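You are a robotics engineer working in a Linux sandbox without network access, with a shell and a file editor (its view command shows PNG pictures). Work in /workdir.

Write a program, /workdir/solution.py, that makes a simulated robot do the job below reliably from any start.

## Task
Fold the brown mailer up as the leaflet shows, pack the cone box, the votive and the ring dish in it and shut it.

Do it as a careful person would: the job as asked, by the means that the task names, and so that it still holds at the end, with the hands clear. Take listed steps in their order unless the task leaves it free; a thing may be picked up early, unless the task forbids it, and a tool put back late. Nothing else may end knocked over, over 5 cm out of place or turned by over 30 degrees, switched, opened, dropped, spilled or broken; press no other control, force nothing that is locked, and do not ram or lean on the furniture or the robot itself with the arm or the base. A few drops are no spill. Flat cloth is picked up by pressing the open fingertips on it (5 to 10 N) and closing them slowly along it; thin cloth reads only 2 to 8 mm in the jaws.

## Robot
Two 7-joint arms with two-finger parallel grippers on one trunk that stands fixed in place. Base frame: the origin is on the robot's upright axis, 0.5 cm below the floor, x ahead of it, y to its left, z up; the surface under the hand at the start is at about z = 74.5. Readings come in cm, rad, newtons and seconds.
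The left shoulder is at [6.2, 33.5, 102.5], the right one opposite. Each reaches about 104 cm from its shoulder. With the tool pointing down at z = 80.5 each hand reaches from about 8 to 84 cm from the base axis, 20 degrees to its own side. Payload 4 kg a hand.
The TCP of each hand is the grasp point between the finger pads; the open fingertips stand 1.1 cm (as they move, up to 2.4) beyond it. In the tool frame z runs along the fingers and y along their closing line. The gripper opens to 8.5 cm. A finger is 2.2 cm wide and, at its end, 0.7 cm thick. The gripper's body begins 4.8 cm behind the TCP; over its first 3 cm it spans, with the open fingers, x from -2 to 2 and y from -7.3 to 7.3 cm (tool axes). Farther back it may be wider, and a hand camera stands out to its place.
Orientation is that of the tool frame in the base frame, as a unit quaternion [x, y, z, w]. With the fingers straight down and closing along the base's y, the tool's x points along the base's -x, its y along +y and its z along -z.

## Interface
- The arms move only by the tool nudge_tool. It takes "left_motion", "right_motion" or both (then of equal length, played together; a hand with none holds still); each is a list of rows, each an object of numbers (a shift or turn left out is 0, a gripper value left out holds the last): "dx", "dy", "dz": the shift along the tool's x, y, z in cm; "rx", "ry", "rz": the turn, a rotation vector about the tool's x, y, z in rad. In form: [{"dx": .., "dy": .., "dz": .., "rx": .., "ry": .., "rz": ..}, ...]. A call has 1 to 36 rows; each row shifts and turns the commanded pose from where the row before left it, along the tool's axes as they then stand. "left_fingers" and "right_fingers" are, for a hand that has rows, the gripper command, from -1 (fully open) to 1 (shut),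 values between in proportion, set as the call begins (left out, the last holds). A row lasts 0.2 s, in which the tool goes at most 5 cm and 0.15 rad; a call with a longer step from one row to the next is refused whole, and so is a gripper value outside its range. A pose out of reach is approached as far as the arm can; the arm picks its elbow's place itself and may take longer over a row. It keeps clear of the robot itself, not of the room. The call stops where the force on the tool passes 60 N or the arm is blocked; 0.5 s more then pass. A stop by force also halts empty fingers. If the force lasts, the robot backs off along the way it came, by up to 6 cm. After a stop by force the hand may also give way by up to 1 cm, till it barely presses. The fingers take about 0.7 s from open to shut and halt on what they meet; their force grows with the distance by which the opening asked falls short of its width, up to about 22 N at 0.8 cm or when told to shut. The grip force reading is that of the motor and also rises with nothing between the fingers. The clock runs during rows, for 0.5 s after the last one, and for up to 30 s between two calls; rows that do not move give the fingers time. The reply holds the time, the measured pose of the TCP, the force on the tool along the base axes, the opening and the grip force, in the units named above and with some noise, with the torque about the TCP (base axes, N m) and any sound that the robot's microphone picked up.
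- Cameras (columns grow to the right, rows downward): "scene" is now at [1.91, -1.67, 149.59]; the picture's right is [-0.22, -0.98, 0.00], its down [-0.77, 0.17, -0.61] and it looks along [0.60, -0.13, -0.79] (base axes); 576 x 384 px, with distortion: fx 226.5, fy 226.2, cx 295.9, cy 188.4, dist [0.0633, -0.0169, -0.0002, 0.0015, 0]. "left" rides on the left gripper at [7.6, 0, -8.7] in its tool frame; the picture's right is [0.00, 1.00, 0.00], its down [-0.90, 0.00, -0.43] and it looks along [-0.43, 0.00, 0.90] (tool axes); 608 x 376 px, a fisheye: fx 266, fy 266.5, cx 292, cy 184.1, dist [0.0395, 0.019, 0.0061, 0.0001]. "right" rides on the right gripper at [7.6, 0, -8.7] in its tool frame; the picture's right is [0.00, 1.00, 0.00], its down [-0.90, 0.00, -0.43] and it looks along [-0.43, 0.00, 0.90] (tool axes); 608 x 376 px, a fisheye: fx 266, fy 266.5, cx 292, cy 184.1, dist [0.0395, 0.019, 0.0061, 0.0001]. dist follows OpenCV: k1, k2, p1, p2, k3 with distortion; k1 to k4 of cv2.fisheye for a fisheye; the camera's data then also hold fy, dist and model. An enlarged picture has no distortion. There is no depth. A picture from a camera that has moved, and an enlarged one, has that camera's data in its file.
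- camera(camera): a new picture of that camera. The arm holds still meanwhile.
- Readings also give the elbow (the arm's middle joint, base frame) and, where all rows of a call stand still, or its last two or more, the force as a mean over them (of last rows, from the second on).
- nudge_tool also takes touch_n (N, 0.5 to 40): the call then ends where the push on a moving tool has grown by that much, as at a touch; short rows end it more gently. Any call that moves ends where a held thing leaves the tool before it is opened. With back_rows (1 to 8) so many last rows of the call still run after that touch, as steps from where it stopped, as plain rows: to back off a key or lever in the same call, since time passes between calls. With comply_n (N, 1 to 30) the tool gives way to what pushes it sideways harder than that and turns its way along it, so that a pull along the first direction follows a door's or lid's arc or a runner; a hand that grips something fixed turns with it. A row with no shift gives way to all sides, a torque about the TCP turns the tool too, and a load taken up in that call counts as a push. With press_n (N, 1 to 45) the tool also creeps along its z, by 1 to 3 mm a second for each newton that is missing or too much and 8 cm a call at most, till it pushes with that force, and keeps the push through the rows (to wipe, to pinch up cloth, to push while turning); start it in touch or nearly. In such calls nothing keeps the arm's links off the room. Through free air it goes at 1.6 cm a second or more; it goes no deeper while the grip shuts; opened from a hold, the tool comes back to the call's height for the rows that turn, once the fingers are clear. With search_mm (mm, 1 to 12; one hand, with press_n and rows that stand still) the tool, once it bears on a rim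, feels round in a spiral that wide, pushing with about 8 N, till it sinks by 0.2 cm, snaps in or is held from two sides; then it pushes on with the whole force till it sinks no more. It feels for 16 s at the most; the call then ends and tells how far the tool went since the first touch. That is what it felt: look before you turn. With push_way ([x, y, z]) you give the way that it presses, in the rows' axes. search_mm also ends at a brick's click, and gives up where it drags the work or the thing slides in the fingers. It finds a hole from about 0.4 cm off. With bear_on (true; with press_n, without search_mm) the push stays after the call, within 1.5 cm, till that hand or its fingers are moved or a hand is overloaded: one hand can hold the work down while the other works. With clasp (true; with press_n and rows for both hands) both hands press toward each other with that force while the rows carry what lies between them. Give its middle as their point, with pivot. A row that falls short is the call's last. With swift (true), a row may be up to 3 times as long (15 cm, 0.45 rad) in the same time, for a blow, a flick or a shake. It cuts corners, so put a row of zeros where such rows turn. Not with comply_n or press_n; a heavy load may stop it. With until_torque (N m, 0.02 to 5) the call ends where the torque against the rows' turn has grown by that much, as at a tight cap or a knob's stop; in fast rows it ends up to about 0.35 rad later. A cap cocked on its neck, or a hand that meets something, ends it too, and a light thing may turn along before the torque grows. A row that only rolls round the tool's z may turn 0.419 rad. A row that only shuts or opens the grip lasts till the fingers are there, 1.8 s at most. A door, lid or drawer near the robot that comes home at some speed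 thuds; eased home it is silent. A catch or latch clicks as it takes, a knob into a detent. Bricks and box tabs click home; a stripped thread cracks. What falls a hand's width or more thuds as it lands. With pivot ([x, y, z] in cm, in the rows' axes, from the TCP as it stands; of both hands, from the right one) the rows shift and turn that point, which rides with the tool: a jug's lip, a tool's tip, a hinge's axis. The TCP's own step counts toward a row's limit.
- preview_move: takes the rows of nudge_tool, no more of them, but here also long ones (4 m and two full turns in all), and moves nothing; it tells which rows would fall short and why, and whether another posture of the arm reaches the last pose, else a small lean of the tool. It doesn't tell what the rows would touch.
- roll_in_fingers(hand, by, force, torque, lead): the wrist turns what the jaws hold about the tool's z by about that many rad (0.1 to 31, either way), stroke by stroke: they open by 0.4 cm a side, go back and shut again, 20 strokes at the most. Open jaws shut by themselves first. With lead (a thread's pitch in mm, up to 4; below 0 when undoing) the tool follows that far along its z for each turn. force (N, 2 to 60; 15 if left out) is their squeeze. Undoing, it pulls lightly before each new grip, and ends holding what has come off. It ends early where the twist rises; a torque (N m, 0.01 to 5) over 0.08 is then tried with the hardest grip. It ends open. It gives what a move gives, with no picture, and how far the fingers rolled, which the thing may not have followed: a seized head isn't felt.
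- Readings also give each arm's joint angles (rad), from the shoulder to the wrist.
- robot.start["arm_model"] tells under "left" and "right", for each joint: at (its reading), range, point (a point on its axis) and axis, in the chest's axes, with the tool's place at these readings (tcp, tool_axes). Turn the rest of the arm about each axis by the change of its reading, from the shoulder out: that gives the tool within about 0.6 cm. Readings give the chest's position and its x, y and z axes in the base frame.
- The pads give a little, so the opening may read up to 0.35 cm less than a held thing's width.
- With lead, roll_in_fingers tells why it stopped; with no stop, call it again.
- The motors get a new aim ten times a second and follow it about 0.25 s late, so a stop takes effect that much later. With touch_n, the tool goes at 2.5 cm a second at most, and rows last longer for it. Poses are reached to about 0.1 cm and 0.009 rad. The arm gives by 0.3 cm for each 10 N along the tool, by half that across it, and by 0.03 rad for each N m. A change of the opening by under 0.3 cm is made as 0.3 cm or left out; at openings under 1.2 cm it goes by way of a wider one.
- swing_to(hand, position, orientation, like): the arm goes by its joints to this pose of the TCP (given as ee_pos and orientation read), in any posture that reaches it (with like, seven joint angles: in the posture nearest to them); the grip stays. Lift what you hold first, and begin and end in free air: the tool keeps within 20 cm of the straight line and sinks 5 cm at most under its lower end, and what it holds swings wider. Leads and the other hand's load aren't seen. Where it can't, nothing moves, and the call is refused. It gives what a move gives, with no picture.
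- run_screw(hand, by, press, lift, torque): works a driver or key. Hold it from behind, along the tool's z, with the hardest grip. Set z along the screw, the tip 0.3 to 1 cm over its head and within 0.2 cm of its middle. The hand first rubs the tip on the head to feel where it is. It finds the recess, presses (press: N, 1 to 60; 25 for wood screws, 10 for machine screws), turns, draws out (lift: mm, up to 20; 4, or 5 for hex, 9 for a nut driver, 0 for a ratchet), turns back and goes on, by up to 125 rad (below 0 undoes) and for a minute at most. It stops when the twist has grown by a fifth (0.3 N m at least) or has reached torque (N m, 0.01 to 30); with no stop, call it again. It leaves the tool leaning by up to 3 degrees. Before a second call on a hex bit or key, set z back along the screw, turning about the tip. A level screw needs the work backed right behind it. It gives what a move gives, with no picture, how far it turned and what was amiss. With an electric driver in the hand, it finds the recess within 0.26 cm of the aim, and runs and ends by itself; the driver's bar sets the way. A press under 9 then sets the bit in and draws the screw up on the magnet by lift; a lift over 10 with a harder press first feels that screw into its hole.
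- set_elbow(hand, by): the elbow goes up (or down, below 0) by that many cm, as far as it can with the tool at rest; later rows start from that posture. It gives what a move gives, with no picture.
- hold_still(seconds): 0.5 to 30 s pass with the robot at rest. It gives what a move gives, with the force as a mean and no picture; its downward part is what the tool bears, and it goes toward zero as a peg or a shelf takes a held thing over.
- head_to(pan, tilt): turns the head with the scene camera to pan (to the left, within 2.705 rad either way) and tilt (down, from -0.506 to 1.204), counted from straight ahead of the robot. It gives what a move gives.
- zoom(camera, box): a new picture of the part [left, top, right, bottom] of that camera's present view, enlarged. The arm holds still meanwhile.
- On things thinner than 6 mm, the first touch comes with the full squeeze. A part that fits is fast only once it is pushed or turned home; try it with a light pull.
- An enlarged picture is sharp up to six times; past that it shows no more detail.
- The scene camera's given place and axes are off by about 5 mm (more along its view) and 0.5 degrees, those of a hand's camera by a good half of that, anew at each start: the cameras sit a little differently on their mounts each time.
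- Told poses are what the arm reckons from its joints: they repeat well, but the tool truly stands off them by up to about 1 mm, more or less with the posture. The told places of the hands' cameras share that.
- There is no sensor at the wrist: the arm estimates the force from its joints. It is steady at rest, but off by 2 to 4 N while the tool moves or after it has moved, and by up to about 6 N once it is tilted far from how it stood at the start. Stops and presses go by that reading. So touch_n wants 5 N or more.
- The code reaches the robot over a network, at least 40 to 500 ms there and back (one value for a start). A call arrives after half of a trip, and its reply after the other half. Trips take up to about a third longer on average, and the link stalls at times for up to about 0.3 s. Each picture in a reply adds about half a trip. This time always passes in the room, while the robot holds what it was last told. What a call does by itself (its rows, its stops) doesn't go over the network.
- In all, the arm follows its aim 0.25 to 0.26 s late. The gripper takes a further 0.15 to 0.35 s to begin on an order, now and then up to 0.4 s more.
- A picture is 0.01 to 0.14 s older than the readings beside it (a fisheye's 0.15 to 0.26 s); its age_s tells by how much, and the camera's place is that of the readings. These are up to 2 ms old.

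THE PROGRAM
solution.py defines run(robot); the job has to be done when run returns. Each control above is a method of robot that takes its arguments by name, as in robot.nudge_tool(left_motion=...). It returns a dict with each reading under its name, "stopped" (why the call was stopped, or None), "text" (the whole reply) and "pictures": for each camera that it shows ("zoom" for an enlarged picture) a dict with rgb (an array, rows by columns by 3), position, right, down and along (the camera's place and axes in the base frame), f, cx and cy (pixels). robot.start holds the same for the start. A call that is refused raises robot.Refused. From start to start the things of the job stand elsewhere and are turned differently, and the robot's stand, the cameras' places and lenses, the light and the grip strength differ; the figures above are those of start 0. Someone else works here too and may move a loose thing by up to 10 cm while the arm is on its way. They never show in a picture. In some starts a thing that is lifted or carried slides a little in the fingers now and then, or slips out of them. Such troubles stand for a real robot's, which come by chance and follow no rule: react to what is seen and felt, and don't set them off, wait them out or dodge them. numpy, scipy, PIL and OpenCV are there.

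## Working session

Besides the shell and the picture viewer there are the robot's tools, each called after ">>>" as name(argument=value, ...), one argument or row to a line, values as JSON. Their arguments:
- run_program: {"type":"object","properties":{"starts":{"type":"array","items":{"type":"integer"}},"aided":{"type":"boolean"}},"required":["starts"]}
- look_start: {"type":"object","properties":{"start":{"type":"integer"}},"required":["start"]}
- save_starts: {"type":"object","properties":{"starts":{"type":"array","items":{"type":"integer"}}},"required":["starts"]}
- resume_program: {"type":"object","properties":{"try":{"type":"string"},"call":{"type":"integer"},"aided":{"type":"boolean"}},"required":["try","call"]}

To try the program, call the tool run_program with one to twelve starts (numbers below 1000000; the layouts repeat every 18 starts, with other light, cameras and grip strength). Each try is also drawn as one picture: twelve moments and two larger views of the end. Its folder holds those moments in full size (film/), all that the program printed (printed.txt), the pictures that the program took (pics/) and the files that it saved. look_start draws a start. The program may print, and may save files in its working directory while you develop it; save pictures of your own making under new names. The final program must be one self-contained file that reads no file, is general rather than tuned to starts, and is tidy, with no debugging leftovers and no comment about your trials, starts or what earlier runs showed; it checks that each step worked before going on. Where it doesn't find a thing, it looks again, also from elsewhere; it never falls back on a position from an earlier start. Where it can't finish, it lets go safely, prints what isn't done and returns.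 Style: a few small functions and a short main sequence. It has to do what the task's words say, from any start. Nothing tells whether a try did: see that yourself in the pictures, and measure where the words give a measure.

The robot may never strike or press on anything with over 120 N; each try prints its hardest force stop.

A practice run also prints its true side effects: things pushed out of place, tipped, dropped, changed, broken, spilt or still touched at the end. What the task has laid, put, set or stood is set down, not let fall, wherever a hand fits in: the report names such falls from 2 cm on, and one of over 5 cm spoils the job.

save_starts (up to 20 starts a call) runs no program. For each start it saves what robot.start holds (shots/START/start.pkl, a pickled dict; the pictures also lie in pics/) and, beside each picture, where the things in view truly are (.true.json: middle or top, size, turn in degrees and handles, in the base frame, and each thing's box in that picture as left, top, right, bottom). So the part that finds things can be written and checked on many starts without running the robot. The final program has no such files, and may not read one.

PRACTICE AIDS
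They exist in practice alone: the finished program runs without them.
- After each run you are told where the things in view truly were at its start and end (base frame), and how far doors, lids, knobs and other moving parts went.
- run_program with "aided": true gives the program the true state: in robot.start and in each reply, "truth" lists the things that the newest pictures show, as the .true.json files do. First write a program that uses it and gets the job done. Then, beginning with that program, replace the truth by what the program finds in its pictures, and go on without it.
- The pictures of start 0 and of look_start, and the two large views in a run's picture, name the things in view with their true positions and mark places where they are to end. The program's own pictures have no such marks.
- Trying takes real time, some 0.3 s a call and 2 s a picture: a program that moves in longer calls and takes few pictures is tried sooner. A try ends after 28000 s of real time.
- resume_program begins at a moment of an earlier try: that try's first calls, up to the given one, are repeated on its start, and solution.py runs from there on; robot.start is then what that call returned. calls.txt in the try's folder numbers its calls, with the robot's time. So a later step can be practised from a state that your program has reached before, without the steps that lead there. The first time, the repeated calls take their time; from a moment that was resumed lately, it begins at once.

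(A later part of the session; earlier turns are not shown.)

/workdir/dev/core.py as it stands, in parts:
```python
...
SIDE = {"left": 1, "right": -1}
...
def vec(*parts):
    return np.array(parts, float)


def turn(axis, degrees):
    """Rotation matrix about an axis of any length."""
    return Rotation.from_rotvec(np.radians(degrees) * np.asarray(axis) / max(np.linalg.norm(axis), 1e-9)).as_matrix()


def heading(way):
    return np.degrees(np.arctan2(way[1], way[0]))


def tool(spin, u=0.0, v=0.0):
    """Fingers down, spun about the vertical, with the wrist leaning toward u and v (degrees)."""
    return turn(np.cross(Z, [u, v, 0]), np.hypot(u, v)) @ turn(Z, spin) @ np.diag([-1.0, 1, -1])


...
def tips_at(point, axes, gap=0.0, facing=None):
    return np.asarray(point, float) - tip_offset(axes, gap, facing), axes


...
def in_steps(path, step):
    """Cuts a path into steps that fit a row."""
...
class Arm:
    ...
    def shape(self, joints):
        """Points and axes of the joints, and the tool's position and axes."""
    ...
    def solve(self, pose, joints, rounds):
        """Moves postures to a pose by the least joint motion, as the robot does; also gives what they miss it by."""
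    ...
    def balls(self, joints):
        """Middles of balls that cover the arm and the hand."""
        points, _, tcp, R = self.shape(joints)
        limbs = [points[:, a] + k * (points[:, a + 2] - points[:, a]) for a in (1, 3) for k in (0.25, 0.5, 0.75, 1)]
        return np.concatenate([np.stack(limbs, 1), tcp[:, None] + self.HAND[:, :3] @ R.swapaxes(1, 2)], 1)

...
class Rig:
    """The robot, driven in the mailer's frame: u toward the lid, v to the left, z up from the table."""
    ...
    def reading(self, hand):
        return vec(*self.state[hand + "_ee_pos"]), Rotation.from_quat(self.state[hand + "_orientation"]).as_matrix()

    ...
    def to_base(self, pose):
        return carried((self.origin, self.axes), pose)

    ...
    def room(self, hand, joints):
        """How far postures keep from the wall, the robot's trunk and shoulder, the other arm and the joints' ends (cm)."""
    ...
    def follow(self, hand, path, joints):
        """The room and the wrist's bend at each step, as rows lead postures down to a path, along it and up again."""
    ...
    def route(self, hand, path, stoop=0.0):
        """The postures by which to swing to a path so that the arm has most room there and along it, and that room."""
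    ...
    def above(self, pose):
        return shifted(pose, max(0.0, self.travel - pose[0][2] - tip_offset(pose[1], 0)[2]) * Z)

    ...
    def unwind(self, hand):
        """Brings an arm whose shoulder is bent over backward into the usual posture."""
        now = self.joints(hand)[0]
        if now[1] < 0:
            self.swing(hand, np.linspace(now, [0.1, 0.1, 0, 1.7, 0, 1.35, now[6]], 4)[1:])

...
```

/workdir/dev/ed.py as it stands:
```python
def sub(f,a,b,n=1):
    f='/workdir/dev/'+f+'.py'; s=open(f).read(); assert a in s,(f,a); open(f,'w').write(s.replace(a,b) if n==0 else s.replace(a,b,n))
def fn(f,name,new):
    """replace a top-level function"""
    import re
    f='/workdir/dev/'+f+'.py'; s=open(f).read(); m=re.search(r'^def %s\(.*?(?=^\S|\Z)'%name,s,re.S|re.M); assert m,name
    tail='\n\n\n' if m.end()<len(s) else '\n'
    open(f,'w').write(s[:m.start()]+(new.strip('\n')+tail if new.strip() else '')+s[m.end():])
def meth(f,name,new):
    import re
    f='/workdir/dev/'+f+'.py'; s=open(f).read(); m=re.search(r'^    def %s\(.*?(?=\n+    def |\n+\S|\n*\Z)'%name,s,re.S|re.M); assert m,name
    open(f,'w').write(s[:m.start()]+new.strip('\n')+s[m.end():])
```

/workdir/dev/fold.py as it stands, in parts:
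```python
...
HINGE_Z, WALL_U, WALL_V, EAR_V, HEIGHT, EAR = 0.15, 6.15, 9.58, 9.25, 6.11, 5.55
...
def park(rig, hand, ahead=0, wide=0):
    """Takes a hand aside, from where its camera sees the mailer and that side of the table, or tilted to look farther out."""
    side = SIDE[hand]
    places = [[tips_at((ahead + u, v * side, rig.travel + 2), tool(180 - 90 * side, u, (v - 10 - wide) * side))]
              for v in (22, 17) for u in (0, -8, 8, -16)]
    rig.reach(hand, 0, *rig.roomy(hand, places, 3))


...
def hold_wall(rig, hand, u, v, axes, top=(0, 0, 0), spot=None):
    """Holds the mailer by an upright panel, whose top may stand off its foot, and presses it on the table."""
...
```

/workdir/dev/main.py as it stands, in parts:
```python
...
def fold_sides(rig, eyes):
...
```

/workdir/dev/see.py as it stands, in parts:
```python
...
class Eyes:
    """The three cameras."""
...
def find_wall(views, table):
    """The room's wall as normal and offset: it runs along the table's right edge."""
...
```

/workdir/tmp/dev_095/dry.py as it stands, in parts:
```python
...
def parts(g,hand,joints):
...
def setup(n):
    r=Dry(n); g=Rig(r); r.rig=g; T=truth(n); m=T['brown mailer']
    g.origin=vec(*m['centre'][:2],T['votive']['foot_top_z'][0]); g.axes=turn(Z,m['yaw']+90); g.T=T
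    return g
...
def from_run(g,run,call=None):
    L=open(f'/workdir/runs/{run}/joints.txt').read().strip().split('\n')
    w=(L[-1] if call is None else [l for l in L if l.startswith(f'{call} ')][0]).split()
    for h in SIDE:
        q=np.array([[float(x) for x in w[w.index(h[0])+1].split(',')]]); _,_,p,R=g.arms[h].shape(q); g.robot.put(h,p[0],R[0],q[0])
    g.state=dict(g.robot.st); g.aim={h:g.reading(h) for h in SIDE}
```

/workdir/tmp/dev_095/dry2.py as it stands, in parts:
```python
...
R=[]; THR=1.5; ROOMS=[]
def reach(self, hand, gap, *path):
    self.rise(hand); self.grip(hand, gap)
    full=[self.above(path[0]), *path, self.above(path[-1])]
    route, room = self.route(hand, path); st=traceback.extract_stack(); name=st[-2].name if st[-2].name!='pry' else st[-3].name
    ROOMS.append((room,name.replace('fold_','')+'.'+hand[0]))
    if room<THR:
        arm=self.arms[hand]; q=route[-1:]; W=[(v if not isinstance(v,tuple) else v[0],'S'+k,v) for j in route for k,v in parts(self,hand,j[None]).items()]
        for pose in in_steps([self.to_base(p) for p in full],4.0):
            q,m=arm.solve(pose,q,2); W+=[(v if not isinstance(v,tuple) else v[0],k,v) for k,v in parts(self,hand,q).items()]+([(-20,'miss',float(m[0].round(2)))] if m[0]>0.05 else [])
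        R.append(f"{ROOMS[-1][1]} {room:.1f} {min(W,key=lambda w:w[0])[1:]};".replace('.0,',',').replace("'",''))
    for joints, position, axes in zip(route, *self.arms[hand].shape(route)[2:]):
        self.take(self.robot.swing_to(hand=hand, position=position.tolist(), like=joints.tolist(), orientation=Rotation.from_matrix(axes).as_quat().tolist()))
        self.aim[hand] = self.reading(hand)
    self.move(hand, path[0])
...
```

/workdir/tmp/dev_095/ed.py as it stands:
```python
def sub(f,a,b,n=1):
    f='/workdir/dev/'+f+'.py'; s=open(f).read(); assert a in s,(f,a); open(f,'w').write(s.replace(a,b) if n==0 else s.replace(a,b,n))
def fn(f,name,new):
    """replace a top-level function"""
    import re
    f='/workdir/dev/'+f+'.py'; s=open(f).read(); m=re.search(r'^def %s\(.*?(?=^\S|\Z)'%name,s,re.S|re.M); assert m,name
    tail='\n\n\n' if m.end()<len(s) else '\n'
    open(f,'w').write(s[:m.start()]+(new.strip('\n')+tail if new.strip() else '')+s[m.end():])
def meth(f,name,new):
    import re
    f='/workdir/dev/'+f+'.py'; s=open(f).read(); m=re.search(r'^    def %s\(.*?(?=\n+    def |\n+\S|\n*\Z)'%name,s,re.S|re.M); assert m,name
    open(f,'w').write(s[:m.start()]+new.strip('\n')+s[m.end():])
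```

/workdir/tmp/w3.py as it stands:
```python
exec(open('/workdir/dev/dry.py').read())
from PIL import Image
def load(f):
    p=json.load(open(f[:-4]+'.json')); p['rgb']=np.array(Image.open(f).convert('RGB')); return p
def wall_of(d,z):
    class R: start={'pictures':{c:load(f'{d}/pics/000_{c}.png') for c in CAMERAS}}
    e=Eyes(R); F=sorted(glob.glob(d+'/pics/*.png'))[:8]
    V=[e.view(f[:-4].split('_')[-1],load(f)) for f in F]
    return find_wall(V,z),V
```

```bash
cd /workdir; dev/e 100 | cut -c1-300; for s in 206 224 242; do echo == $s; grep -n "slide by" runs/100_start$s/log.txt; grep -B7 "^Trouble" runs/100_start$s/log.txt | cut -c1-230; done
```

```text
204:  lwt=91 l=91.0 fw=89 rwt=89 tf=89 cone=-3.2,0.1,1.4t0 ring=2.8,-4.2,1.3t0 voti=2.5,4.4,1.5t0 |  | pk 3 th 0 tabs 2 minroom 0.6 REFUSED swing_to hold_wall it found no way there; nothing;
206:  fw=80 lwt=1 rwt=1 l=0 tf=0 |  | pk 0 th 0 tabs 0 minroom -3.7 STOOP;STOOP;Trouble: the right arm has no room for its next move run/fold_sides/lock_side/roll_side/reach;
208:  fw=89 rwt=83 lwt=90 l=91.0 tf=89 ring=2.1,-4.4,1.3t0 voti=2.3,4.2,1.5t0 cone=-3.6,-0.2,1.4t0 |  | pk 4 th 0 tabs 2 minroom -0.8 
217:  lwt=85 rwt=86 fw=89 l=90.9 tf=89 ring=2.6,-4.1,1.2t0 voti=2.9,4.2,1.4t0 cone=-2.8,0.0,1.3t0 |  | pk 3 th 0 tabs 2 minroom 0.3 
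218:  fw=89 lwt=90 rwt=85 l=91.0 tf=89 ring=2.4,-4.6,1.3t0 voti=2.5,3.9,1.5t0 cone=-3.1,0.2,1.4t0 |  | pk 4 th 0 tabs 2 minroom 0.5 
222:  lwt=85 l=91.0 tf=89 rwt=81 fw=89 cone=-3.0,0.0,1.3t0 ring=2.1,-4.0,1.2t0 voti=2.4,4.2,1.4t0 |  | pk 5 th 0 tabs 2 minroom 0.8 
224:  lwt=46 rwt=85 fw=88 l=-1 tf=0 |   AGAIN fold_front_wall left; | pk 0 th 0 tabs 1 minroom -2.8 Trouble: the left hand was stopped: out of reach run/fold_sides/lock_side/roll_side/move;
226:  lwt=88 rwt=84 fw=89 l=90.9 tf=89 ring=2.5,-4.4,1.2t0 voti=2.8,4.1,1.4t0 cone=-2.7,0.1,1.3t0 |  | pk 3 th 0 tabs 2 minroom 0.2 
232:  lwt=87 rwt=86 fw=89 l=91.0 tf=89 ring=2.8,-4.3,1.3t0 voti=2.9,4.4,1.5t0 cone=-3.6,0.3,1.4t0 |  | pk 3 th 0 tabs 2 minroom 0.7 REFUSED swing_to hold_wall it found no way there; nothing;
240:  fw=89 lwt=80 rwt=87 l=91.0 tf=89 cone=-2.5,0.0,1.4t0 ring=2.1,-4.3,1.3t0 voti=2.4,4.4,1.5t0 |  | pk 4 th 0 tabs 2 minroom 0.5 
242:  fw=89 lwt=94 rwt=84 l=-1 tf=0 cone=9.1,-23.5,1.0t0 ring=2.6,-4.4,1.6t1 |  | pk 1 th 0 tabs 2 minroom -4.7 STOOP;Trouble: the right arm has no room for its next move run/pack/measure/park/reach;
244:  lwt=84 rwt=87 fw=89 l=90.9 tf=89 ring=2.9,-4.3,1.3t0 voti=3.0,4.2,1.5t0 cone=-2.8,0.0,1.4t0 |  | pk 5 th 0 tabs 2 minroom -0.7 
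== 206
222:  slide by [13.86  2.8   0.  ] 17.437296267248296
229:  slide by [ 2.17 -1.27  0.  ] 13.41687439666473
235:  slide by [ 1.67 -1.07  0.  ] 10.871208493047737
262 pry  r[-1.0,-24.2,2.1]w0.00/23 F[-1,-1,1] riw=24 rwt=1
263 crease  r[-1.1,-8.7,10.1]w0.00/19 F[-1,-1,1] riw=39 row=84 rwt=8 M=0.0,0.0,0.2y0t0
264 crease W l[2.3,8.3,0.6]w0.29/24 F[-6,5,30] r[-1.1,-8.7,10.1]w0.00/19 F[-1,-2,1]
265 crease  r[-1.0,-19.2,6.8]w0.00/24 F[-1,1,0] riw=26 row=46 rwt=1
266 crease  r[-1.1,-19.2,27.0]w0.00/23 F[-0,-1,-1] rbe=89 M=0.0,0.2,0.2y0t0
  check [-1.]
   room -3.7 2 [ 1.31  0.88  2.22  2.04  2.28 -1.52 -2.32] 
Trouble: the right arm has no room for its next move run/fold_sides/lock_side/roll_side/reach
== 224
220:  slide by [11.84  3.56  0.  ] 13.749034312260985
226:  slide by [ 0.22 -0.14  0.  ] 2.34916838465681
227:  slide by [ 0.22 -0.14  0.  ] 2.34916838465681
318 roll_side G l[-1.4,7.9,3.5]w4.01/5 F[-1,7,6] liw=66 lwt=70
319 roll_side  l[-0.6,7.7,2.6]w4.25/1 F[-1,0,1] liw=67 lwt=75 M=0.0,0.2,0.2y0t0
   ! stopped in row 2 (left hand): the held thing left the tool; the commanded pose is now the measured one
320 roll_side  l[-0.6,8.0,2.7]w4.08/1 F[0,-1,1] lfe=89 liw=68 low=88 lwt=76
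321 roll_side G l[-0.6,8.3,2.6]w3.16/3 F[1,2,1] lfe=90 liw=72 low=90 lwt=79
322 roll_side  l[1.4,8.3,2.4]w3.09/1 F[0,-0,2] liw=71 lwt=84 M=0.0,0.2,0.2y-1t0
   ! left hand out of reach, approached as far as the arm can: row 4 (row 4: the arm would meet the other arm; short by 0.6 cm and 0.07 rad)
Trouble: the left hand was stopped: out of reach run/fold_sides/lock_side/roll_side/move
== 242
201:  slide by [13.95  2.92  0.  ] 17.700320280581114
208:  slide by [ 0.49 -0.15  0.  ] 3.3243561105683788
209:  slide by [ 0.49 -0.15  0.  ] 3.3243561105683788
366 put T r[3.0,-1.9,1.7]w0.49/25 F[0,1,1]
367 put G r[3.0,-1.9,1.7]w1.67/0 F[0,1,1]
368 put  r[1.3,-2.0,4.2]w1.67/0 F[1,2,-1]
369 put  r[-2.5,-1.9,9.6]w1.67/0 F[0,2,1]
370 park  r[-2.6,-2.0,27.0]w1.67/0 F[0,0,-2]
371 park G r[-2.6,-2.0,27.0]w0.00/22 F[-0,-0,-2]
   room -4.7 2 [-0.42  0.7  -0.94  1.09 -2.76 -1.66 -2.01] 
Trouble: the right arm has no room for its next move run/pack/measure/park/reach
```

View /workdir/runs/100_start242/film.png

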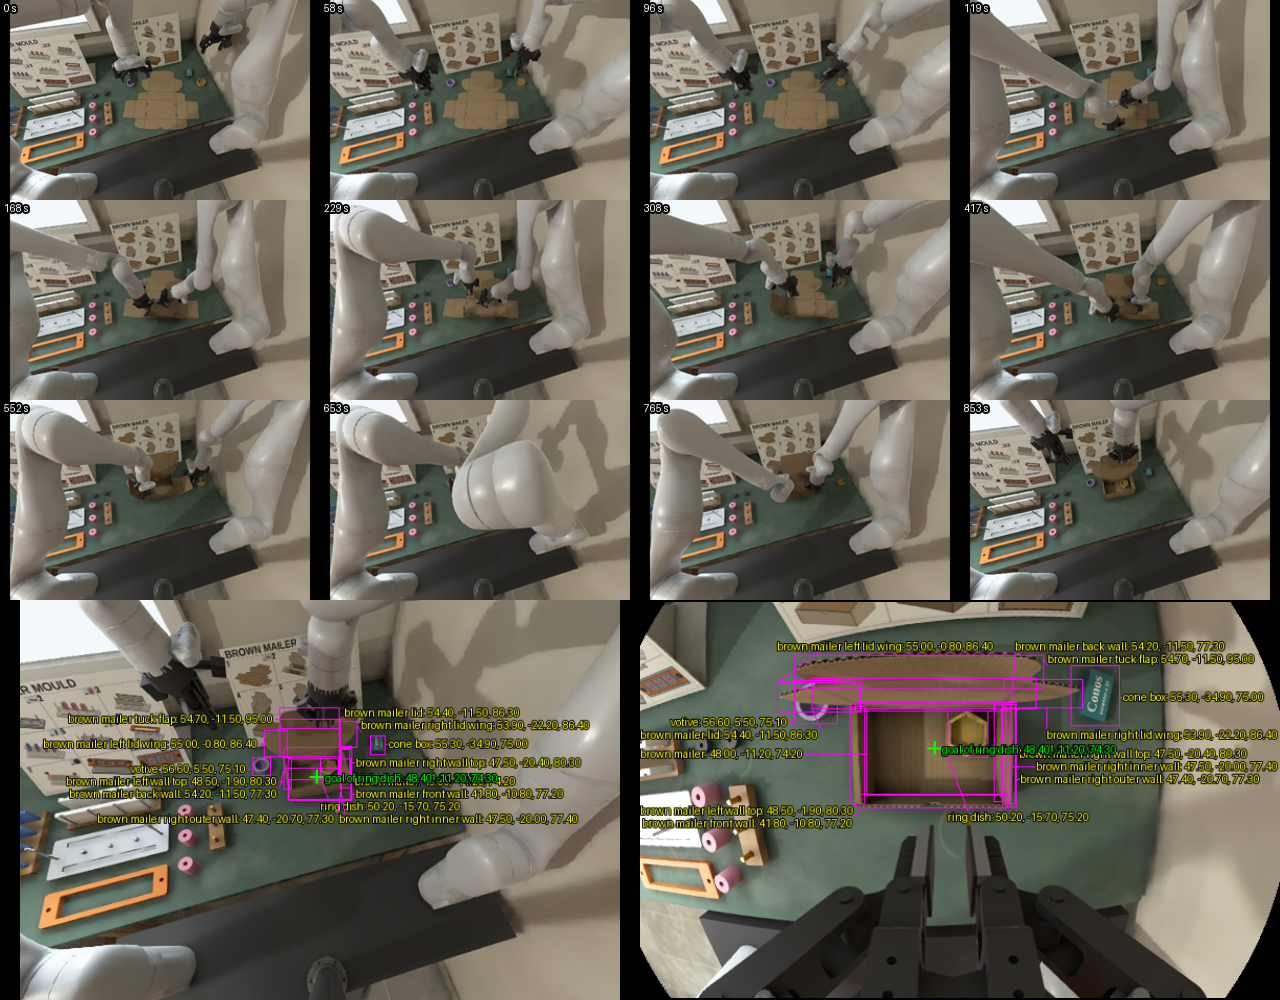

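```bash
cd /workdir; cat > tmp/e3.py <<'EOF'
exec(open('/workdir/dev/ed.py').read())
meth('core','play','''
    def play(self, joints):
        """How far the joints are from their ends, not counting the stretch in which the robot swings the elbow to spare them."""
        low, high = self.model["range"].T
        play = np.minimum(joints - low, high - joints)
        return (play - np.clip(play, 0, (0.35, 0, 0.35, 0, 0.35, 0, 0))).min(1)
''')
EOF
python3 tmp/e3.py
cat > tmp/f1.py <<'EOF'
exec(open('/workdir/dev/dry2.py').read()); THR=2.5
def fold(rig,eyes,step,hand,*a): step(rig,hand)
S=[(48,-11,0),(48,-11,-10),(46,-10,-5),(48,-11,10),(46,-8,10),(45,-6,10),(44,-4,10),(44,0,15),(42,-2,15),(45,-6,20),(44,-4,0),(53,-13,5),(53,-13,-5),(53,-4,5),(53,-4,-5),(42,-4,25)]
for x,y,a in S[int(sys.argv[1])::2]:
    g=setup(206); e=Eyes(g.robot); g.wall=find_wall(e.first,g.origin[2]); g.origin[:2]=x,y; g.axes=turn(Z,a); g.travel=27; R.clear()
    for h in SIDE: g.unwind(h)
    park(g,'right'); hold_wall(g, "left", 2.2, 8.7, turn(Z, 8) @ tool(0, u=-12)); R.clear()
    fold_sides(g,e); print(x,y,a,*R,flush=True)
EOF
export OMP_NUM_THREADS=1; (python3 tmp/f1.py 0 > tmp/o0 2>&1 & python3 tmp/f1.py 1 > tmp/o1 2>&1; wait); cat tmp/o0 tmp/o1; grep "   room" runs/100_start224/log.txt | tail -4;  grep "   room" runs/100_start242/log.txt | tail -8
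```

```text
48 -11 0 front_ear.r 1.7 (other, (1.7, 14, 15.0)); front_ear.r 1.7 (other, (1.7, 15, 11.0)); crease_side.r 1.4 (other, (1.4, 12, 7.0)); roll_side.r 0.3 (other, (0.3, 15, 11.0)); roll_side.l 1.4 (other, (1.4, 14, 15.0));
46 -10 -5 front_ear.r 0.7 (mast, (0.7, 3.0)); front_ear.r 1.7 (other, (1.7, 15, 11.0)); crease_side.r 1.4 (other, (1.4, 12, 7.0)); roll_side.r 0.3 (other, (0.3, 15, 11.0)); roll_side.l 1.4 (other, (1.4, 14, 15.0));
46 -8 10 front_ear.r 1.6 (mast, (1.6, 3.0)); front_ear.r 1.7 (other, (1.7, 15, 11.0)); crease_side.r 1.4 (other, (1.4, 12, 7.0)); roll_side.r -0.8 (miss, 0.06); roll_side.l 1.4 (other, (1.4, 14, 15.0));
44 -4 10 front_ear.r 1.7 (other, (1.7, 14, 15.0)); front_ear.r 1.7 (other, (1.7, 15, 11.0)); crease_side.r 1.4 (other, (1.4, 12, 7.0)); roll_side.r 0.3 (other, (0.3, 15, 11.0)); roll_side.l 1.4 (other, (1.4, 14, 15.0));
42 -2 15 front_ear.r 1.7 (other, (1.7, 14, 15.0)); front_ear.r 1.7 (other, (1.7, 15, 11.0)); crease_side.r 1.4 (other, (1.4, 12, 7.0)); roll_side.r 0.3 (other, (0.3, 15, 11.0)); roll_side.l 1.4 (other, (1.4, 14, 15.0));
44 -4 0 front_ear.r 1.7 (other, (1.7, 14, 15.0)); front_ear.r 1.7 (other, (1.7, 15, 11.0)); crease_side.r 1.4 (other, (1.4, 12, 7.0)); roll_side.r 0.3 (other, (0.3, 15, 11.0)); roll_side.l 1.4 (other, (1.4, 14, 15.0));
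53 -13 -5 front_ear.r 1.7 (other, (1.7, 14, 15.0)); front_ear.r 1.7 (other, (1.7, 15, 11.0)); crease_side.r 1.4 (other, (1.4, 12, 7.0)); roll_side.r 0.3 (other, (0.3, 15, 11.0)); roll_side.l 1.4 (other, (1.4, 14, 15.0));
53 -4 -5 front_ear.r 1.7 (other, (1.7, 14, 15.0)); front_ear.r 1.7 (other, (1.7, 15, 11.0)); crease_side.r 1.4 (other, (1.4, 12, 7.0)); roll_side.r 0.3 (other, (0.3, 15, 11.0)); roll_side.l 1.4 (other, (1.4, 14, 15.0));
48 -11 -10 front_ear.r 1.7 (other, (1.7, 14, 15.0)); front_ear.r 1.7 (other, (1.7, 15, 11.0)); crease_side.r 1.4 (other, (1.4, 12, 7.0)); roll_side.r 0.3 (other, (0.3, 15, 11.0)); roll_side.l 1.4 (other, (1.4, 14, 15.0));
48 -11 10 front_ear.r 1.7 (other, (1.7, 14, 15.0)); front_ear.r 1.7 (other, (1.7, 15, 11.0)); crease_side.r 1.4 (other, (1.4, 12, 7.0)); roll_side.r 0.3 (other, (0.3, 15, 11.0)); roll_side.l 1.4 (other, (1.4, 14, 15.0));
45 -6 10 front_ear.r 1.7 (other, (1.7, 14, 15.0)); front_ear.r 1.7 (other, (1.7, 15, 11.0)); crease_side.r 1.4 (other, (1.4, 12, 7.0)); roll_side.r 0.3 (other, (0.3, 15, 11.0)); roll_side.l 1.4 (other, (1.4, 14, 15.0));
44 0 15 front_ear.r 1.7 (other, (1.7, 14, 15.0)); front_ear.r 1.7 (other, (1.7, 15, 11.0)); crease_side.r 1.4 (other, (1.4, 12, 7.0)); roll_side.r 0.3 (other, (0.3, 15, 11.0)); roll_side.l 1.4 (other, (1.4, 14, 15.0));
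45 -6 20 front_ear.r 1.7 (other, (1.7, 14, 15.0)); front_ear.r 1.7 (other, (1.7, 15, 11.0)); crease_side.r 1.4 (other, (1.4, 12, 7.0)); roll_side.r 0.3 (other, (0.3, 15, 11.0)); roll_side.l 1.4 (other, (1.4, 14, 15.0));
53 -13 5 front_ear.r 1.7 (other, (1.7, 14, 15.0)); front_ear.r 1.7 (other, (1.7, 15, 11.0)); crease_side.r 1.4 (other, (1.4, 12, 7.0)); roll_side.r 0.3 (other, (0.3, 15, 11.0)); roll_side.l 1.4 (other, (1.4, 14, 15.0));
53 -4 5 front_ear.r 1.7 (other, (1.7, 14, 15.0)); front_ear.r 1.7 (other, (1.7, 15, 11.0)); crease_side.r 1.4 (other, (1.4, 12, 7.0)); roll_side.r 0.3 (other, (0.3, 15, 11.0)); roll_side.l 1.4 (other, (1.4, 14, 15.0));
42 -4 25 front_ear.r 1.7 (other, (1.7, 14, 15.0)); front_ear.r 1.7 (other, (1.7, 15, 11.0)); crease_side.r 1.4 (other, (1.4, 12, 7.0)); roll_side.r 0.3 (other, (0.3, 15, 11.0)); roll_side.l 1.4 (other, (1.4, 14, 15.0));
   room 1.1 1 [ 1.15  0.5   1.63  1.75  2.63 -1.44 -1.13] 
   room -1.6 2 [ 1.1   1.04  2.33  2.    2.17 -1.79 -2.07] 
   room 3.2 2 [ 1.31  1.16  2.33  1.88  2.1  -1.89 -2.42] 
   room -2.8 2 [-0.13  0.36 -0.95  1.65  0.5   1.1  -0.82] 
   room -0.7 4 [ 1.22  0.74  2.03  1.94 -0.85  1.41  0.89] 
   room 2.7 4 [-0.4   0.2  -0.95  1.8   0.34  1.04 -0.72] 
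   room 1.2 3 [-0.24  0.58 -1.35  1.63  0.81  1.3  -1.17] 
   room 4.8 2 [ 0.2   0.38 -0.2   1.39 -0.13  1.31  1.27] 
   room 3.1 2 [-0.43 -0.03 -0.2   1.9  -0.26  1.18  1.84] 
   room 3.6 2 [ 0.27  0.02  0.26  1.91  0.01  0.99 -0.07] 
   room -1.3 4 [ 1.31  0.53  1.91  1.93 -0.65  1.25  0.7 ] STOOP
   room -4.7 2 [-0.42  0.7  -0.94  1.09 -2.76 -1.66 -2.01] 
```

```bash
cd /workdir; grep -B1 -A1 "   room" runs/100_start224/log.txt | grep -v "^--" | cut -c1-70 | tail -36; cat > tmp/f2.py <<'EOF'
exec(open('/workdir/tmp/w3.py').read())
def cands(self, hand, path, n=8):
        arm, now, here, there = self.arms[hand], self.joints(hand), self.reading(hand)[0], self.to_base(self.above(path[0]))
        aim = -SIDE[hand] * np.radians(heading(there[0] - arm.model["point"][1]))
        seeds = vec(aim, 0.6, 0, 1.5, 0, 0.8, 0) + np.random.default_rng(0).uniform(-1, 1, (150, 7)) * (1.2, 0.6, 1.5, 0.5, 2, 1, 3)
        joints = (arm.solve(there, np.vstack([now, seeds]), 25)[0] + np.pi) % (2 * np.pi) - np.pi
        change, route, (rooms, bends) = joints - now, [], self.follow(hand, path, joints)
        sw=[]; pure=[]; low=[]
        for k in np.arange(1, 13) / 12:
            position = here + k * (there[0] - here)
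            between, miss = arm.solve((position, arm.shape(now + k * change)[3]), now + k * change, 3)
            sound = (miss < 0.02) & (arm.balls(between)[..., 2].min(1) > position[2] - 1)
            sw.append(np.where(sound, self.room(hand, between), -20)); pure.append(self.room(hand,now+k*change)); low.append(arm.balls(now+k*change)[...,2].min(1)-position[2])
        cost = np.abs(joints[:, 2] + 0.2)+ (joints[:, 5] < 0)
        r=np.min(rooms,0); last=-9
        for i in np.argsort(cost):
            if r[i]>-1 and cost[i]>last+0.25: last=cost[i]; print(joints[i],'path %.1f swing %.1f pure %.1f low %.1f bend %.2f'%(r[i],np.min(sw,0)[i],np.min(pure,0)[i],np.min(low,0)[i],np.min(bends,0)[i]))
        i=np.argmin(cost+99*(np.array(rooms[0])<0)); print('usual',joints[i]); q=joints[i:i+1]; W=[]
        for j,pose in enumerate(in_steps([self.above(path[0]), *path, self.above(path[-1])], 4.0)):
            q,m=arm.solve(self.to_base(pose),q,2); W.append((rooms[j][i],j,q[0],m[0].round(2),parts(self,hand,q)))
        print('   ',*min(W,key=lambda w:w[0]))
class Stop(Exception): pass
def reach(self,hand,gap,*path): cands(self,hand,path); raise Stop
Rig.reach=reach
def at(run,call,o,a,f,*args):
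    g=setup(206); g.wall=wall_of('/workdir/runs/'+run,o[2])[0]; from_run(g,run,call); g.origin,g.axes,g.travel=vec(*o),turn(Z,a),27
    print('==',run,call,f.__name__,g.joints('right'))
    with suppress(Stop): f(g,*args)
EOF
```

```text
165 hold_wall G l[3.3,2.0,10.6]w3.47/0 F[1,1,-1]
   room 7.8 1 [ 0.72  0.43 -0.2   1.99 -0.24  0.59 -1.97] 
166 hold_wall S l[-7.1,3.0,11.1]w3.47/0 F[1,-0,0]
174 raise_back_wall G r[9.1,-13.9,11.0]w2.99/0 F[-0,0,0]
   room 4.2 1 [ 0.03  0.54 -0.26  1.8  -0.01  1.04  2.58] 
175 raise_back_wall S r[9.8,-9.2,11.0]w2.99/0 F[-0,-1,1]
189 fold_back_wall  l[-6.3,12.0,26.9]w3.47/0 F[1,-1,1]
   room 2.5 1 [ 0.77  0.3  -0.2   1.56  0.23  1.14  2.29] 
190 hold_wall S l[2.2,8.6,27.1]w3.47/0 F[-2,2,0]
201 park G r[1.6,-9.2,27.1]w0.00/34 F[-1,-1,-2]
   room 4.4 2 [-0.5  -0.29 -0.19  2.08 -0.27  1.35  1.62] 
202 park S r[0.7,-15.6,28.0]w0.00/33 F[2,-1,-0]
206 slide P l[2.4,8.7,0.5]w0.27/36 F[-11,7,30] M=-0.2,0.2,0.2y-2t0
   room 3.7 1 [-0.32  0.19 -0.2   1.65 -0.18  1.32  1.65] 
207 park S r[0.1,-22.0,29.0]w0.00/34 F[-1,-2,-2]
  slide by [ 0.22 -0.14  0.  ] 2.34916838465681
   room 3.6 1 [-0.35  0.05 -0.2   1.81 -0.22  1.15  1.67] 
211 park S r[0.0,-22.0,29.0]w0.00/34 F[-1,-1,-2] M=0.0,0.2,0.2y0t0
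  check [-1.]
   room 0.7 2 [-0.24 -0.06 -0.7   1.95  0.04  1.13  2.53] 
214 fold_front_ear S r[-5.3,-16.7,28.0]w0.00/34 F[2,-2,0]
221 fold_front_ear  r[-3.0,-12.6,26.9]w0.00/34 F[1,-1,-1]
   room -2.5 3 [ 1.35  1.18  2.35  1.81  2.24 -2.14 -2.45] 
222 fold_front_ear S r[-6.2,-10.7,26.9]w0.00/34 F[0,-2,-1] M=0.0,0.2,0
  check [-1.]
   room 1.1 1 [ 1.15  0.5   1.63  1.75  2.63 -1.44 -1.13] 
230 pry S r[-1.0,-21.0,27.0]w0.00/34 F[-2,-1,-1]
  check [-1.]
   room -1.6 2 [ 1.1   1.04  2.33  2.    2.17 -1.79 -2.07] 
245 roll_side S r[-1.5,-20.0,27.0]w0.00/34 F[-0,1,-0] M=0.0,0.2,0.2y0t
285 hold_wall G r[-1.6,-9.3,27.1]w3.54/0 F[-2,0,-2]
   room 3.2 2 [ 1.31  1.16  2.33  1.88  2.1  -1.89 -2.42] 
286 hold_wall S r[-1.9,-9.3,27.1]w3.54/0 F[-1,0,-0]
299 roll_side G l[2.0,8.7,26.3]w0.00/34 F[0,0,1]
   room -2.8 2 [-0.13  0.36 -0.95  1.65  0.5   1.1  -0.82] 
300 roll_side S l[0.2,14.8,26.6]w0.00/34 F[1,-0,-0]
```

```bash
cd /workdir; cat > tmp/f3.py <<'EOF'
exec(open('/workdir/tmp/f2.py').read())
def setup2(g,hand): g.reach(hand, 0, tips_at((-9.5, -6, 5), tool(180), 0, X))
o=(46.2,-10,74.2)
at('100_start224',212,o,-8,fold_front_ear,'right')
at('100_start224',221,o,-8,setup2,'right')
at('100_start224',228,o,-8,crease_side,'right')
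at('100_start224',243,o,-8,roll_side,'right')
at('100_start224',285,o,-8,lambda g: g.reach('right',3,*[tips_at((-2.2,-EAR_V,z),tool(180,u=-14)) for z in (5,1.3)]))
EOF
python3 tmp/f3.py
```

```text
== 100_start224 212 fold_front_ear [[-0.35  0.05 -0.2   1.81 -0.22  1.15  1.67]]
[ 0.43 -0.05 -0.08  1.96  0.08  1.14  2.46] path -0.9 swing 7.6 pure 7.6 low -0.3 bend 0.01
[-0.11 -0.05 -0.59  1.94  0.05  1.13  2.5 ] path -0.7 swing 7.6 pure 7.6 low -0.1 bend 0.02
[ 1.   -0.08  0.45  1.97  0.13  1.14  2.41] path 1.0 swing 7.0 pure 7.0 low -0.3 bend 0.01
[-0.72 -0.08 -1.13  1.93 -0.01  1.13  2.6 ] path 0.0 swing 7.6 pure 7.6 low 0.0 bend 0.05
[ 0.5  -0.05 -0.02  1.96 -3.05 -1.14 -0.69] path -0.0 swing -20.0 pure -0.0 low 0.0 bend 0.01
[-1.06  0.22 -1.77  1.93  0.33  1.18  2.18] path -0.7 swing 1.7 pure 1.7 low -2.6 bend 0.07
[ 2.07  0.4   2.04  1.98  2.78 -1.23 -0.05] path 0.0 swing -20.0 pure 0.0 low -1.0 bend 0.15
usual [ 0.3  -0.05 -0.2   1.95  0.08  1.14  2.47]
    -2.8136756255039685 18 [-0.38  0.82 -0.83  2.03  0.64  0.54  2.19] 0.01 {'wall': (-2.8, 3.0), 'mast': (25.8, 0.0), 'bar': (14.2, 0.0), 'other': (4.6, 14.0, 15.0), 'play': 12.5}
== 100_start224 221 setup2 [[ 1.12 -0.05  0.9   1.97  3.05 -0.97 -0.29]]
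[ 0.41  0.11 -0.18  1.78  0.02  1.25 -0.73] path 1.0 swing -20.0 pure 0.0 low -0.0 bend 0.51
[ 0.64  0.1   0.08  1.78 -0.01  1.25 -0.7 ] path 1.0 swing -20.0 pure 0.0 low 0.0 bend 0.51
[ 0.89  0.1   0.36  1.79 -0.04  1.26 -0.66] path 1.0 swing -20.0 pure 0.0 low 0.0 bend 0.52
[-0.28  0.22 -1.02  1.76  0.2   1.27 -0.93] path 1.0 swing -20.0 pure 0.0 low -0.0 bend 0.63
[ 1.34  0.12  0.87  1.8  -0.1   1.26 -0.58] path 1.0 swing -20.0 pure 0.0 low 0.0 bend 0.60
[ 1.6   0.17  1.21  1.81 -0.17  1.27 -0.48] path 1.0 swing -20.0 pure 0.0 low 0.0 bend 0.67
[ 1.73  0.28  1.47  1.81 -0.29  1.31 -0.33] path 1.0 swing -20.0 pure 0.0 low 0.0 bend 0.74
[ 1.23  0.11  0.74  1.8   3.06 -1.26  2.54] path -0.2 swing -0.3 pure -0.2 low -0.0 bend 0.58
[ 1.45  1.06  2.21  1.81 -0.86  1.98  0.54] path -0.1 swing -20.0 pure -3.9 low 0.0 bend 1.74
usual [ 0.41  0.11 -0.18  1.78  0.02  1.25 -0.73]
    1.0107566569134887 7 [ 0.44  0.39 -0.16  2.12  0.1   0.64 -0.81] 0.01 {'wall': (13.9, 0.0), 'mast': (20.3, 1.0), 'bar': (14.6, 13.0), 'other': (1.0, 15.0, 11.0), 'play': 10.2}
== 100_start224 228 crease_side [[ 1.5   0.97  2.12  1.8   2.32 -1.87 -2.67]]
[-0.11  0.16 -0.2   1.72  0.03  1.26  1.34] path 1.2 swing -20.0 pure 0.6 low -2.8 bend 0.38
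[-0.33  0.18 -0.47  1.71  0.09  1.27  1.28] path 1.2 swing -20.0 pure 0.9 low -4.3 bend 0.41
[ 0.35  0.15  0.34  1.74 -0.05  1.26  1.43] path 1.2 swing -20.0 pure 0.1 low -1.0 bend 0.39
[ 0.61  0.16  0.65  1.74 -0.1   1.27  1.5 ] path 1.2 swing -20.0 pure -0.1 low -0.3 bend 0.43
[-2.14 -0.75 -1.33  1.7  -0.73  1.64  2.27] path -0.4 swing -20.0 pure -25.7 low -2.0 bend 1.16
[-0.45  0.2  -0.61  1.71 -3.02 -1.27 -1.9 ] path 0.0 swing -20.0 pure -14.9 low -0.8 bend 0.43
[ 1.13  0.38  1.48  1.76 -0.39  1.36  1.85] path 1.2 swing -20.0 pure -0.8 low 0.0 bend 0.70
[ 1.13  0.6   1.73  1.76 -0.59  1.51  2.11] path 1.2 swing -20.0 pure -3.7 low 0.0 bend 0.94
[-2.11 -0.53 -1.57  1.7   2.6  -1.46 -1.11] path 1.2 swing -20.0 pure -7.4 low -4.7 bend 0.86
[ 1.14  0.42  1.53  1.75  2.71 -1.39 -1.24] path 0.0 swing -0.7 pure -0.6 low -0.5 bend 0.74
usual [-0.11  0.16 -0.2   1.72  0.03  1.26  1.34]
    1.1566034051316043 22 [ 0.21  0.32 -0.19  1.75  0.07  1.08  1.01] 0.01 {'wall': (11.7, 3.0), 'mast': (21.2, 0.0), 'bar': (17.0, 0.0), 'other': (1.2, 12.0, 7.0), 'play': 19.6}
== 100_start224 243 roll_side [[ 1.19  0.49  1.6   1.75  2.64 -1.42 -1.2 ]]
[-0.06 -0.04 -0.18  1.97  0.07  0.96 -0.29] path -0.8 swing -20.0 pure 5.5 low -0.6 bend 0.01
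[ 0.21 -0.05  0.07  1.98  0.09  0.96 -0.31] path -0.1 swing -20.0 pure 6.2 low -0.3 bend 0.01
[ 0.5  -0.06  0.35  1.99  0.11  0.96 -0.34] path -0.1 swing -20.0 pure 6.9 low 0.0 bend 0.01
[ 0.04 -0.04 -0.09  1.98 -3.06 -0.96  2.84] path -0.6 swing -20.0 pure -10.7 low 0.0 bend 0.01
usual [-0.06 -0.04 -0.18  1.97  0.07  0.96 -0.29]
    -0.8354962294568096 49 [ 0.84  0.48  0.4   2.3   0.5   0.09 -1.14] 0.09 {'wall': (15.9, 0.0), 'mast': (15.1, 3.0), 'bar': (16.0, 7.0), 'other': (3.6, 15.0, 11.0), 'play': 5.7}
== 100_start224 285 <lambda> [[ 1.6   0.73  1.96  1.89  2.39 -1.33 -2.8 ]]
[ 0.29  0.08 -0.21  1.85  0.19  1.03 -0.72] path 2.7 swing -20.0 pure -0.4 low -1.0 bend 0.14
[ 0.55  0.07  0.07  1.85  0.16  1.02 -0.69] path 2.7 swing -20.0 pure -0.9 low -0.4 bend 0.12
[-0.17  0.12 -0.72  1.83  0.27  1.04 -0.8 ] path 2.7 swing -20.0 pure 0.5 low -3.1 bend 0.26
[ 1.03  0.07  0.58  1.87  0.12  1.02 -0.64] path 2.7 swing -20.0 pure -1.8 low -0.0 bend 0.12
[ 0.26  0.08 -0.25  1.85 -2.95 -1.03  2.41] path 0.0 swing -20.0 pure -2.7 low -0.0 bend 0.14
[ 0.64  0.07  0.17  1.86 -2.99 -1.02  2.46] path 0.0 swing -20.0 pure -2.5 low 0.0 bend 0.11
[-1.63 -0.23 -1.84  1.83 -0.15  1.03 -0.32] path 1.3 swing -20.0 pure 3.4 low -4.5 bend 0.19
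[ 1.75  0.4   1.71  1.88 -0.38  1.09 -0.08] path 2.7 swing -20.0 pure -3.7 low 0.0 bend 0.30
[-0.62  0.36 -1.45  1.83 -2.54 -1.18  2.  ] path 0.3 swing -20.0 pure -3.7 low -2.8 bend 0.62
[ 1.24  1.23  2.41  1.87 -1.08  2.01  0.77] path -0.3 swing -20.0 pure -3.5 low -0.0 bend 1.86
[ 1.31  1.16  2.33  1.87  2.1  -1.9  -2.44] path 2.7 swing -3.6 pure -3.6 low -0.0 bend 1.71
usual [ 0.29  0.08 -0.21  1.85  0.19  1.03 -0.72]
    2.736869002008799 9 [ 0.36  0.38 -0.15  2.19  0.51  0.42 -1.09] 0.01 {'wall': (13.5, 0.0), 'mast': (20.7, 0.0), 'bar': (16.7, 0.0), 'other': (2.7, 15.0, 11.0), 'play': 8.6}
```

```bash
cd /workdir; cat > tmp/e4.py <<'EOF'
exec(open('/workdir/dev/ed.py').read())
sub('core','''            position = here + k * (there[0] - here)
            between, miss = arm.solve((position, arm.shape(now + k * change)[3]), now + k * change, 3)
            sound = (miss < 0.02) & (arm.balls(between)[..., 2].min(1) > position[2] - 1) & (np.abs(joints[:, 1]) >= stoop)
''','''            level, (position, axes) = here[2] + k * (there[0][2] - here[2]), arm.shape(now + k * change)[2:]
            between, miss = arm.solve((np.maximum(position, (-np.inf, -np.inf, level)), axes), now + k * change, 3)
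            sound = (miss < 0.02) & (arm.balls(between)[..., 2].min(1) > level - 1) & (np.abs(joints[:, 1]) >= stoop)
''')
s=open('/workdir/dev/dry2.py').read()
s=s.replace("    for joints, position, axes in zip(route,","""    P=self.arms[hand].shape(route)[2]; a=self.reading(hand)[0]; dev=np.linalg.norm(P-np.linspace(a,P[-1],len(P)+1)[1:],axis=1)
    if dev.max()>6: R.append(f'DEV {name}.{hand[0]} {dev.max():.0f} at {P[dev.argmax()].round()};')
    if abs(route[-1][2]+.2)>1.6 or route[-1][5]<0: R.append(f'X {name}.{hand[0]} {route[-1][2]:.1f},{route[-1][5]:.1f};')
    for joints, position, axes in zip(route,""")
open('/workdir/dev/dry2.py','w').write(s)
EOF
python3 tmp/e4.py; dev/d18 | sed 's/fold_//g' | cut -c1-520
```

```text
0 [47 -16] > [53 -5] 5 S[53 -8]5 X front_ear.r 1.5,1.2; X roll_side.r 1.9,1.5; DEV hold_wall.r 7 at [47 -23 104]; 
1 [36 -20] > [47 -9] 5 S[47 -9]5 DEV back_ear.l 8 at [52 -11 87]; DEV crease_side.l 7 at [57 -7 87]; X front_ear.r 1.9,1.2; 
2 [40 -21] > [53 -6] 5 S[53 -6]5 X front_ear.r 1.5,1.2; X roll_side.r 1.9,1.5; DEV hold_wall.r 8 at [46 -21 103]; [cone r [-1 -40] y32 l10 STAGE [-3 -17]] 
3 [48 -6] > [53 -4] 5 S[53 -4]5 X front_ear.r 1.6,1.3; X roll_side.r 1.9,1.6; DEV hold_wall.r 7 at [48 -19 104]; 
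4 [46 -16] > [53 -9] 5 S[53 -9]5 X front_ear.r 1.5,1.2; DEV roll_side.r 7 at [47 -32 103]; X roll_side.r 2.0,1.7; DEV hold_wall.r 10 at [44 -25 103]; [cone r [-5 -39] y42 l10 STAGE [-3 -17]] 
5 [45 -10] > [53 -4] 5 S[53 -4]5 X front_ear.r 1.5,1.3; X roll_side.r 1.9,1.5; DEV hold_wall.r 7 at [47 -19 103]; 
6 [40 -19] > [53 -13] 5 S[48 -12]0 X front_ear.r 2.0,1.3; DEV hold_wall.r 9 at [43 -23 113]; DEV park.r 10 at [45 -26 115]; worst -0.5 job/back_wall/park.r ('play', -0.5)
7 [47 -19] > [53 -4] 5 S[53 -4]5 X front_ear.r 1.5,1.3; X roll_side.r 1.9,1.5; DEV hold_wall.r 7 at [47 -19 103]; [cone r [-3 -43] y92 l15 STAGE [-13 0]] 
8 [33 -9] > [52 -13] 5 S[48 -11]0 DEV hold_down.r 7 at [37 -12 93]; DEV front_ear.l 11 at [19 11 86]; X front_ear.r 1.9,1.2; DEV hold_wall.r 10 at [43 -21 111]; X park.r -2.0,1.5; DEV pick.r 11 at [43 -31 114]; 
9 [43 -7] > [53 -6] 5 S[53 -6]5 DEV hold_down.r 8 at [40 -11 97]; X front_ear.r 1.5,1.2; X roll_side.r 1.9,1.6; DEV hold_wall.r 7 at [47 -21 104]; 
10 [55 20] > [56 10] 5 S[56 12]15 roll_side.r 0.0 (mast, (0, 2.0)); X roll_side.r 1.6,1.5; wing.r 0.1 (wall, (0.1, 7.0)); worst -0.3 sides/lock_side/roll_side.r ('mast', (-0.3, 2.0))
11 [43 -7] > [53 -4] 5 S[53 -4]5 X front_ear.r 1.6,1.3; X roll_side.r 1.9,1.6; DEV hold_wall.r 7 at [48 -19 104]; 
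12 [56 2] > [53 -4] 5 S[53 -1]5 raise_back_wall.r -0.6 (miss, 0.06); X roll_side.r 1.8,1.5; DEV hold_wall.r 6 at [48 -16 102]; 
13 [56 2] > [53 -4] 5 S[53 -4]5 X front_ear.r 1.5,1.3; X roll_side.r 1.9,1.5; DEV hold_wall.r 7 at [47 -19 103]; [ring r [17 -21] y22 l10 STAGE [-3 -17]] DEV pick.l 7 at [42 19 104]; X pick.l -1.8,1.7; worst -1.8 job/survey/park.r ('wall', (-1.8, 3.0))
14 [51 -19] > [53 -4] 5 S[53 -4]5 X front_ear.r 1.6,1.3; X roll_side.r 1.9,1.6; DEV hold_wall.r 7 at [48 -19 104]; [cone r [-8 -40] y38 l10 STAGE [-3 -17]] 
15 [52 -12] > [53 -4] 5 S[53 -4]5 hold_wall.l 0.1 (Sother, (0.1, 11, 5.0)); X front_ear.r 1.6,1.3; X roll_side.r 1.9,1.5; DEV hold_wall.r 7 at [48 -19 103]; worst -0.9 back_wall/let_go/rise.l ('other', (-0.9, 13.0, 5.0))
16 [38 -25] > [54 -13] 5 S[53 -16]5 X front_ear.r 1.4,1.1; X pick.r 2.0,1.8; 
17 [44 -16] > [53 -4] 5 S[53 -4]5 X roll_side.r 1.9,1.6; DEV hold_wall.r 7 at [48 -19 104]; 
```

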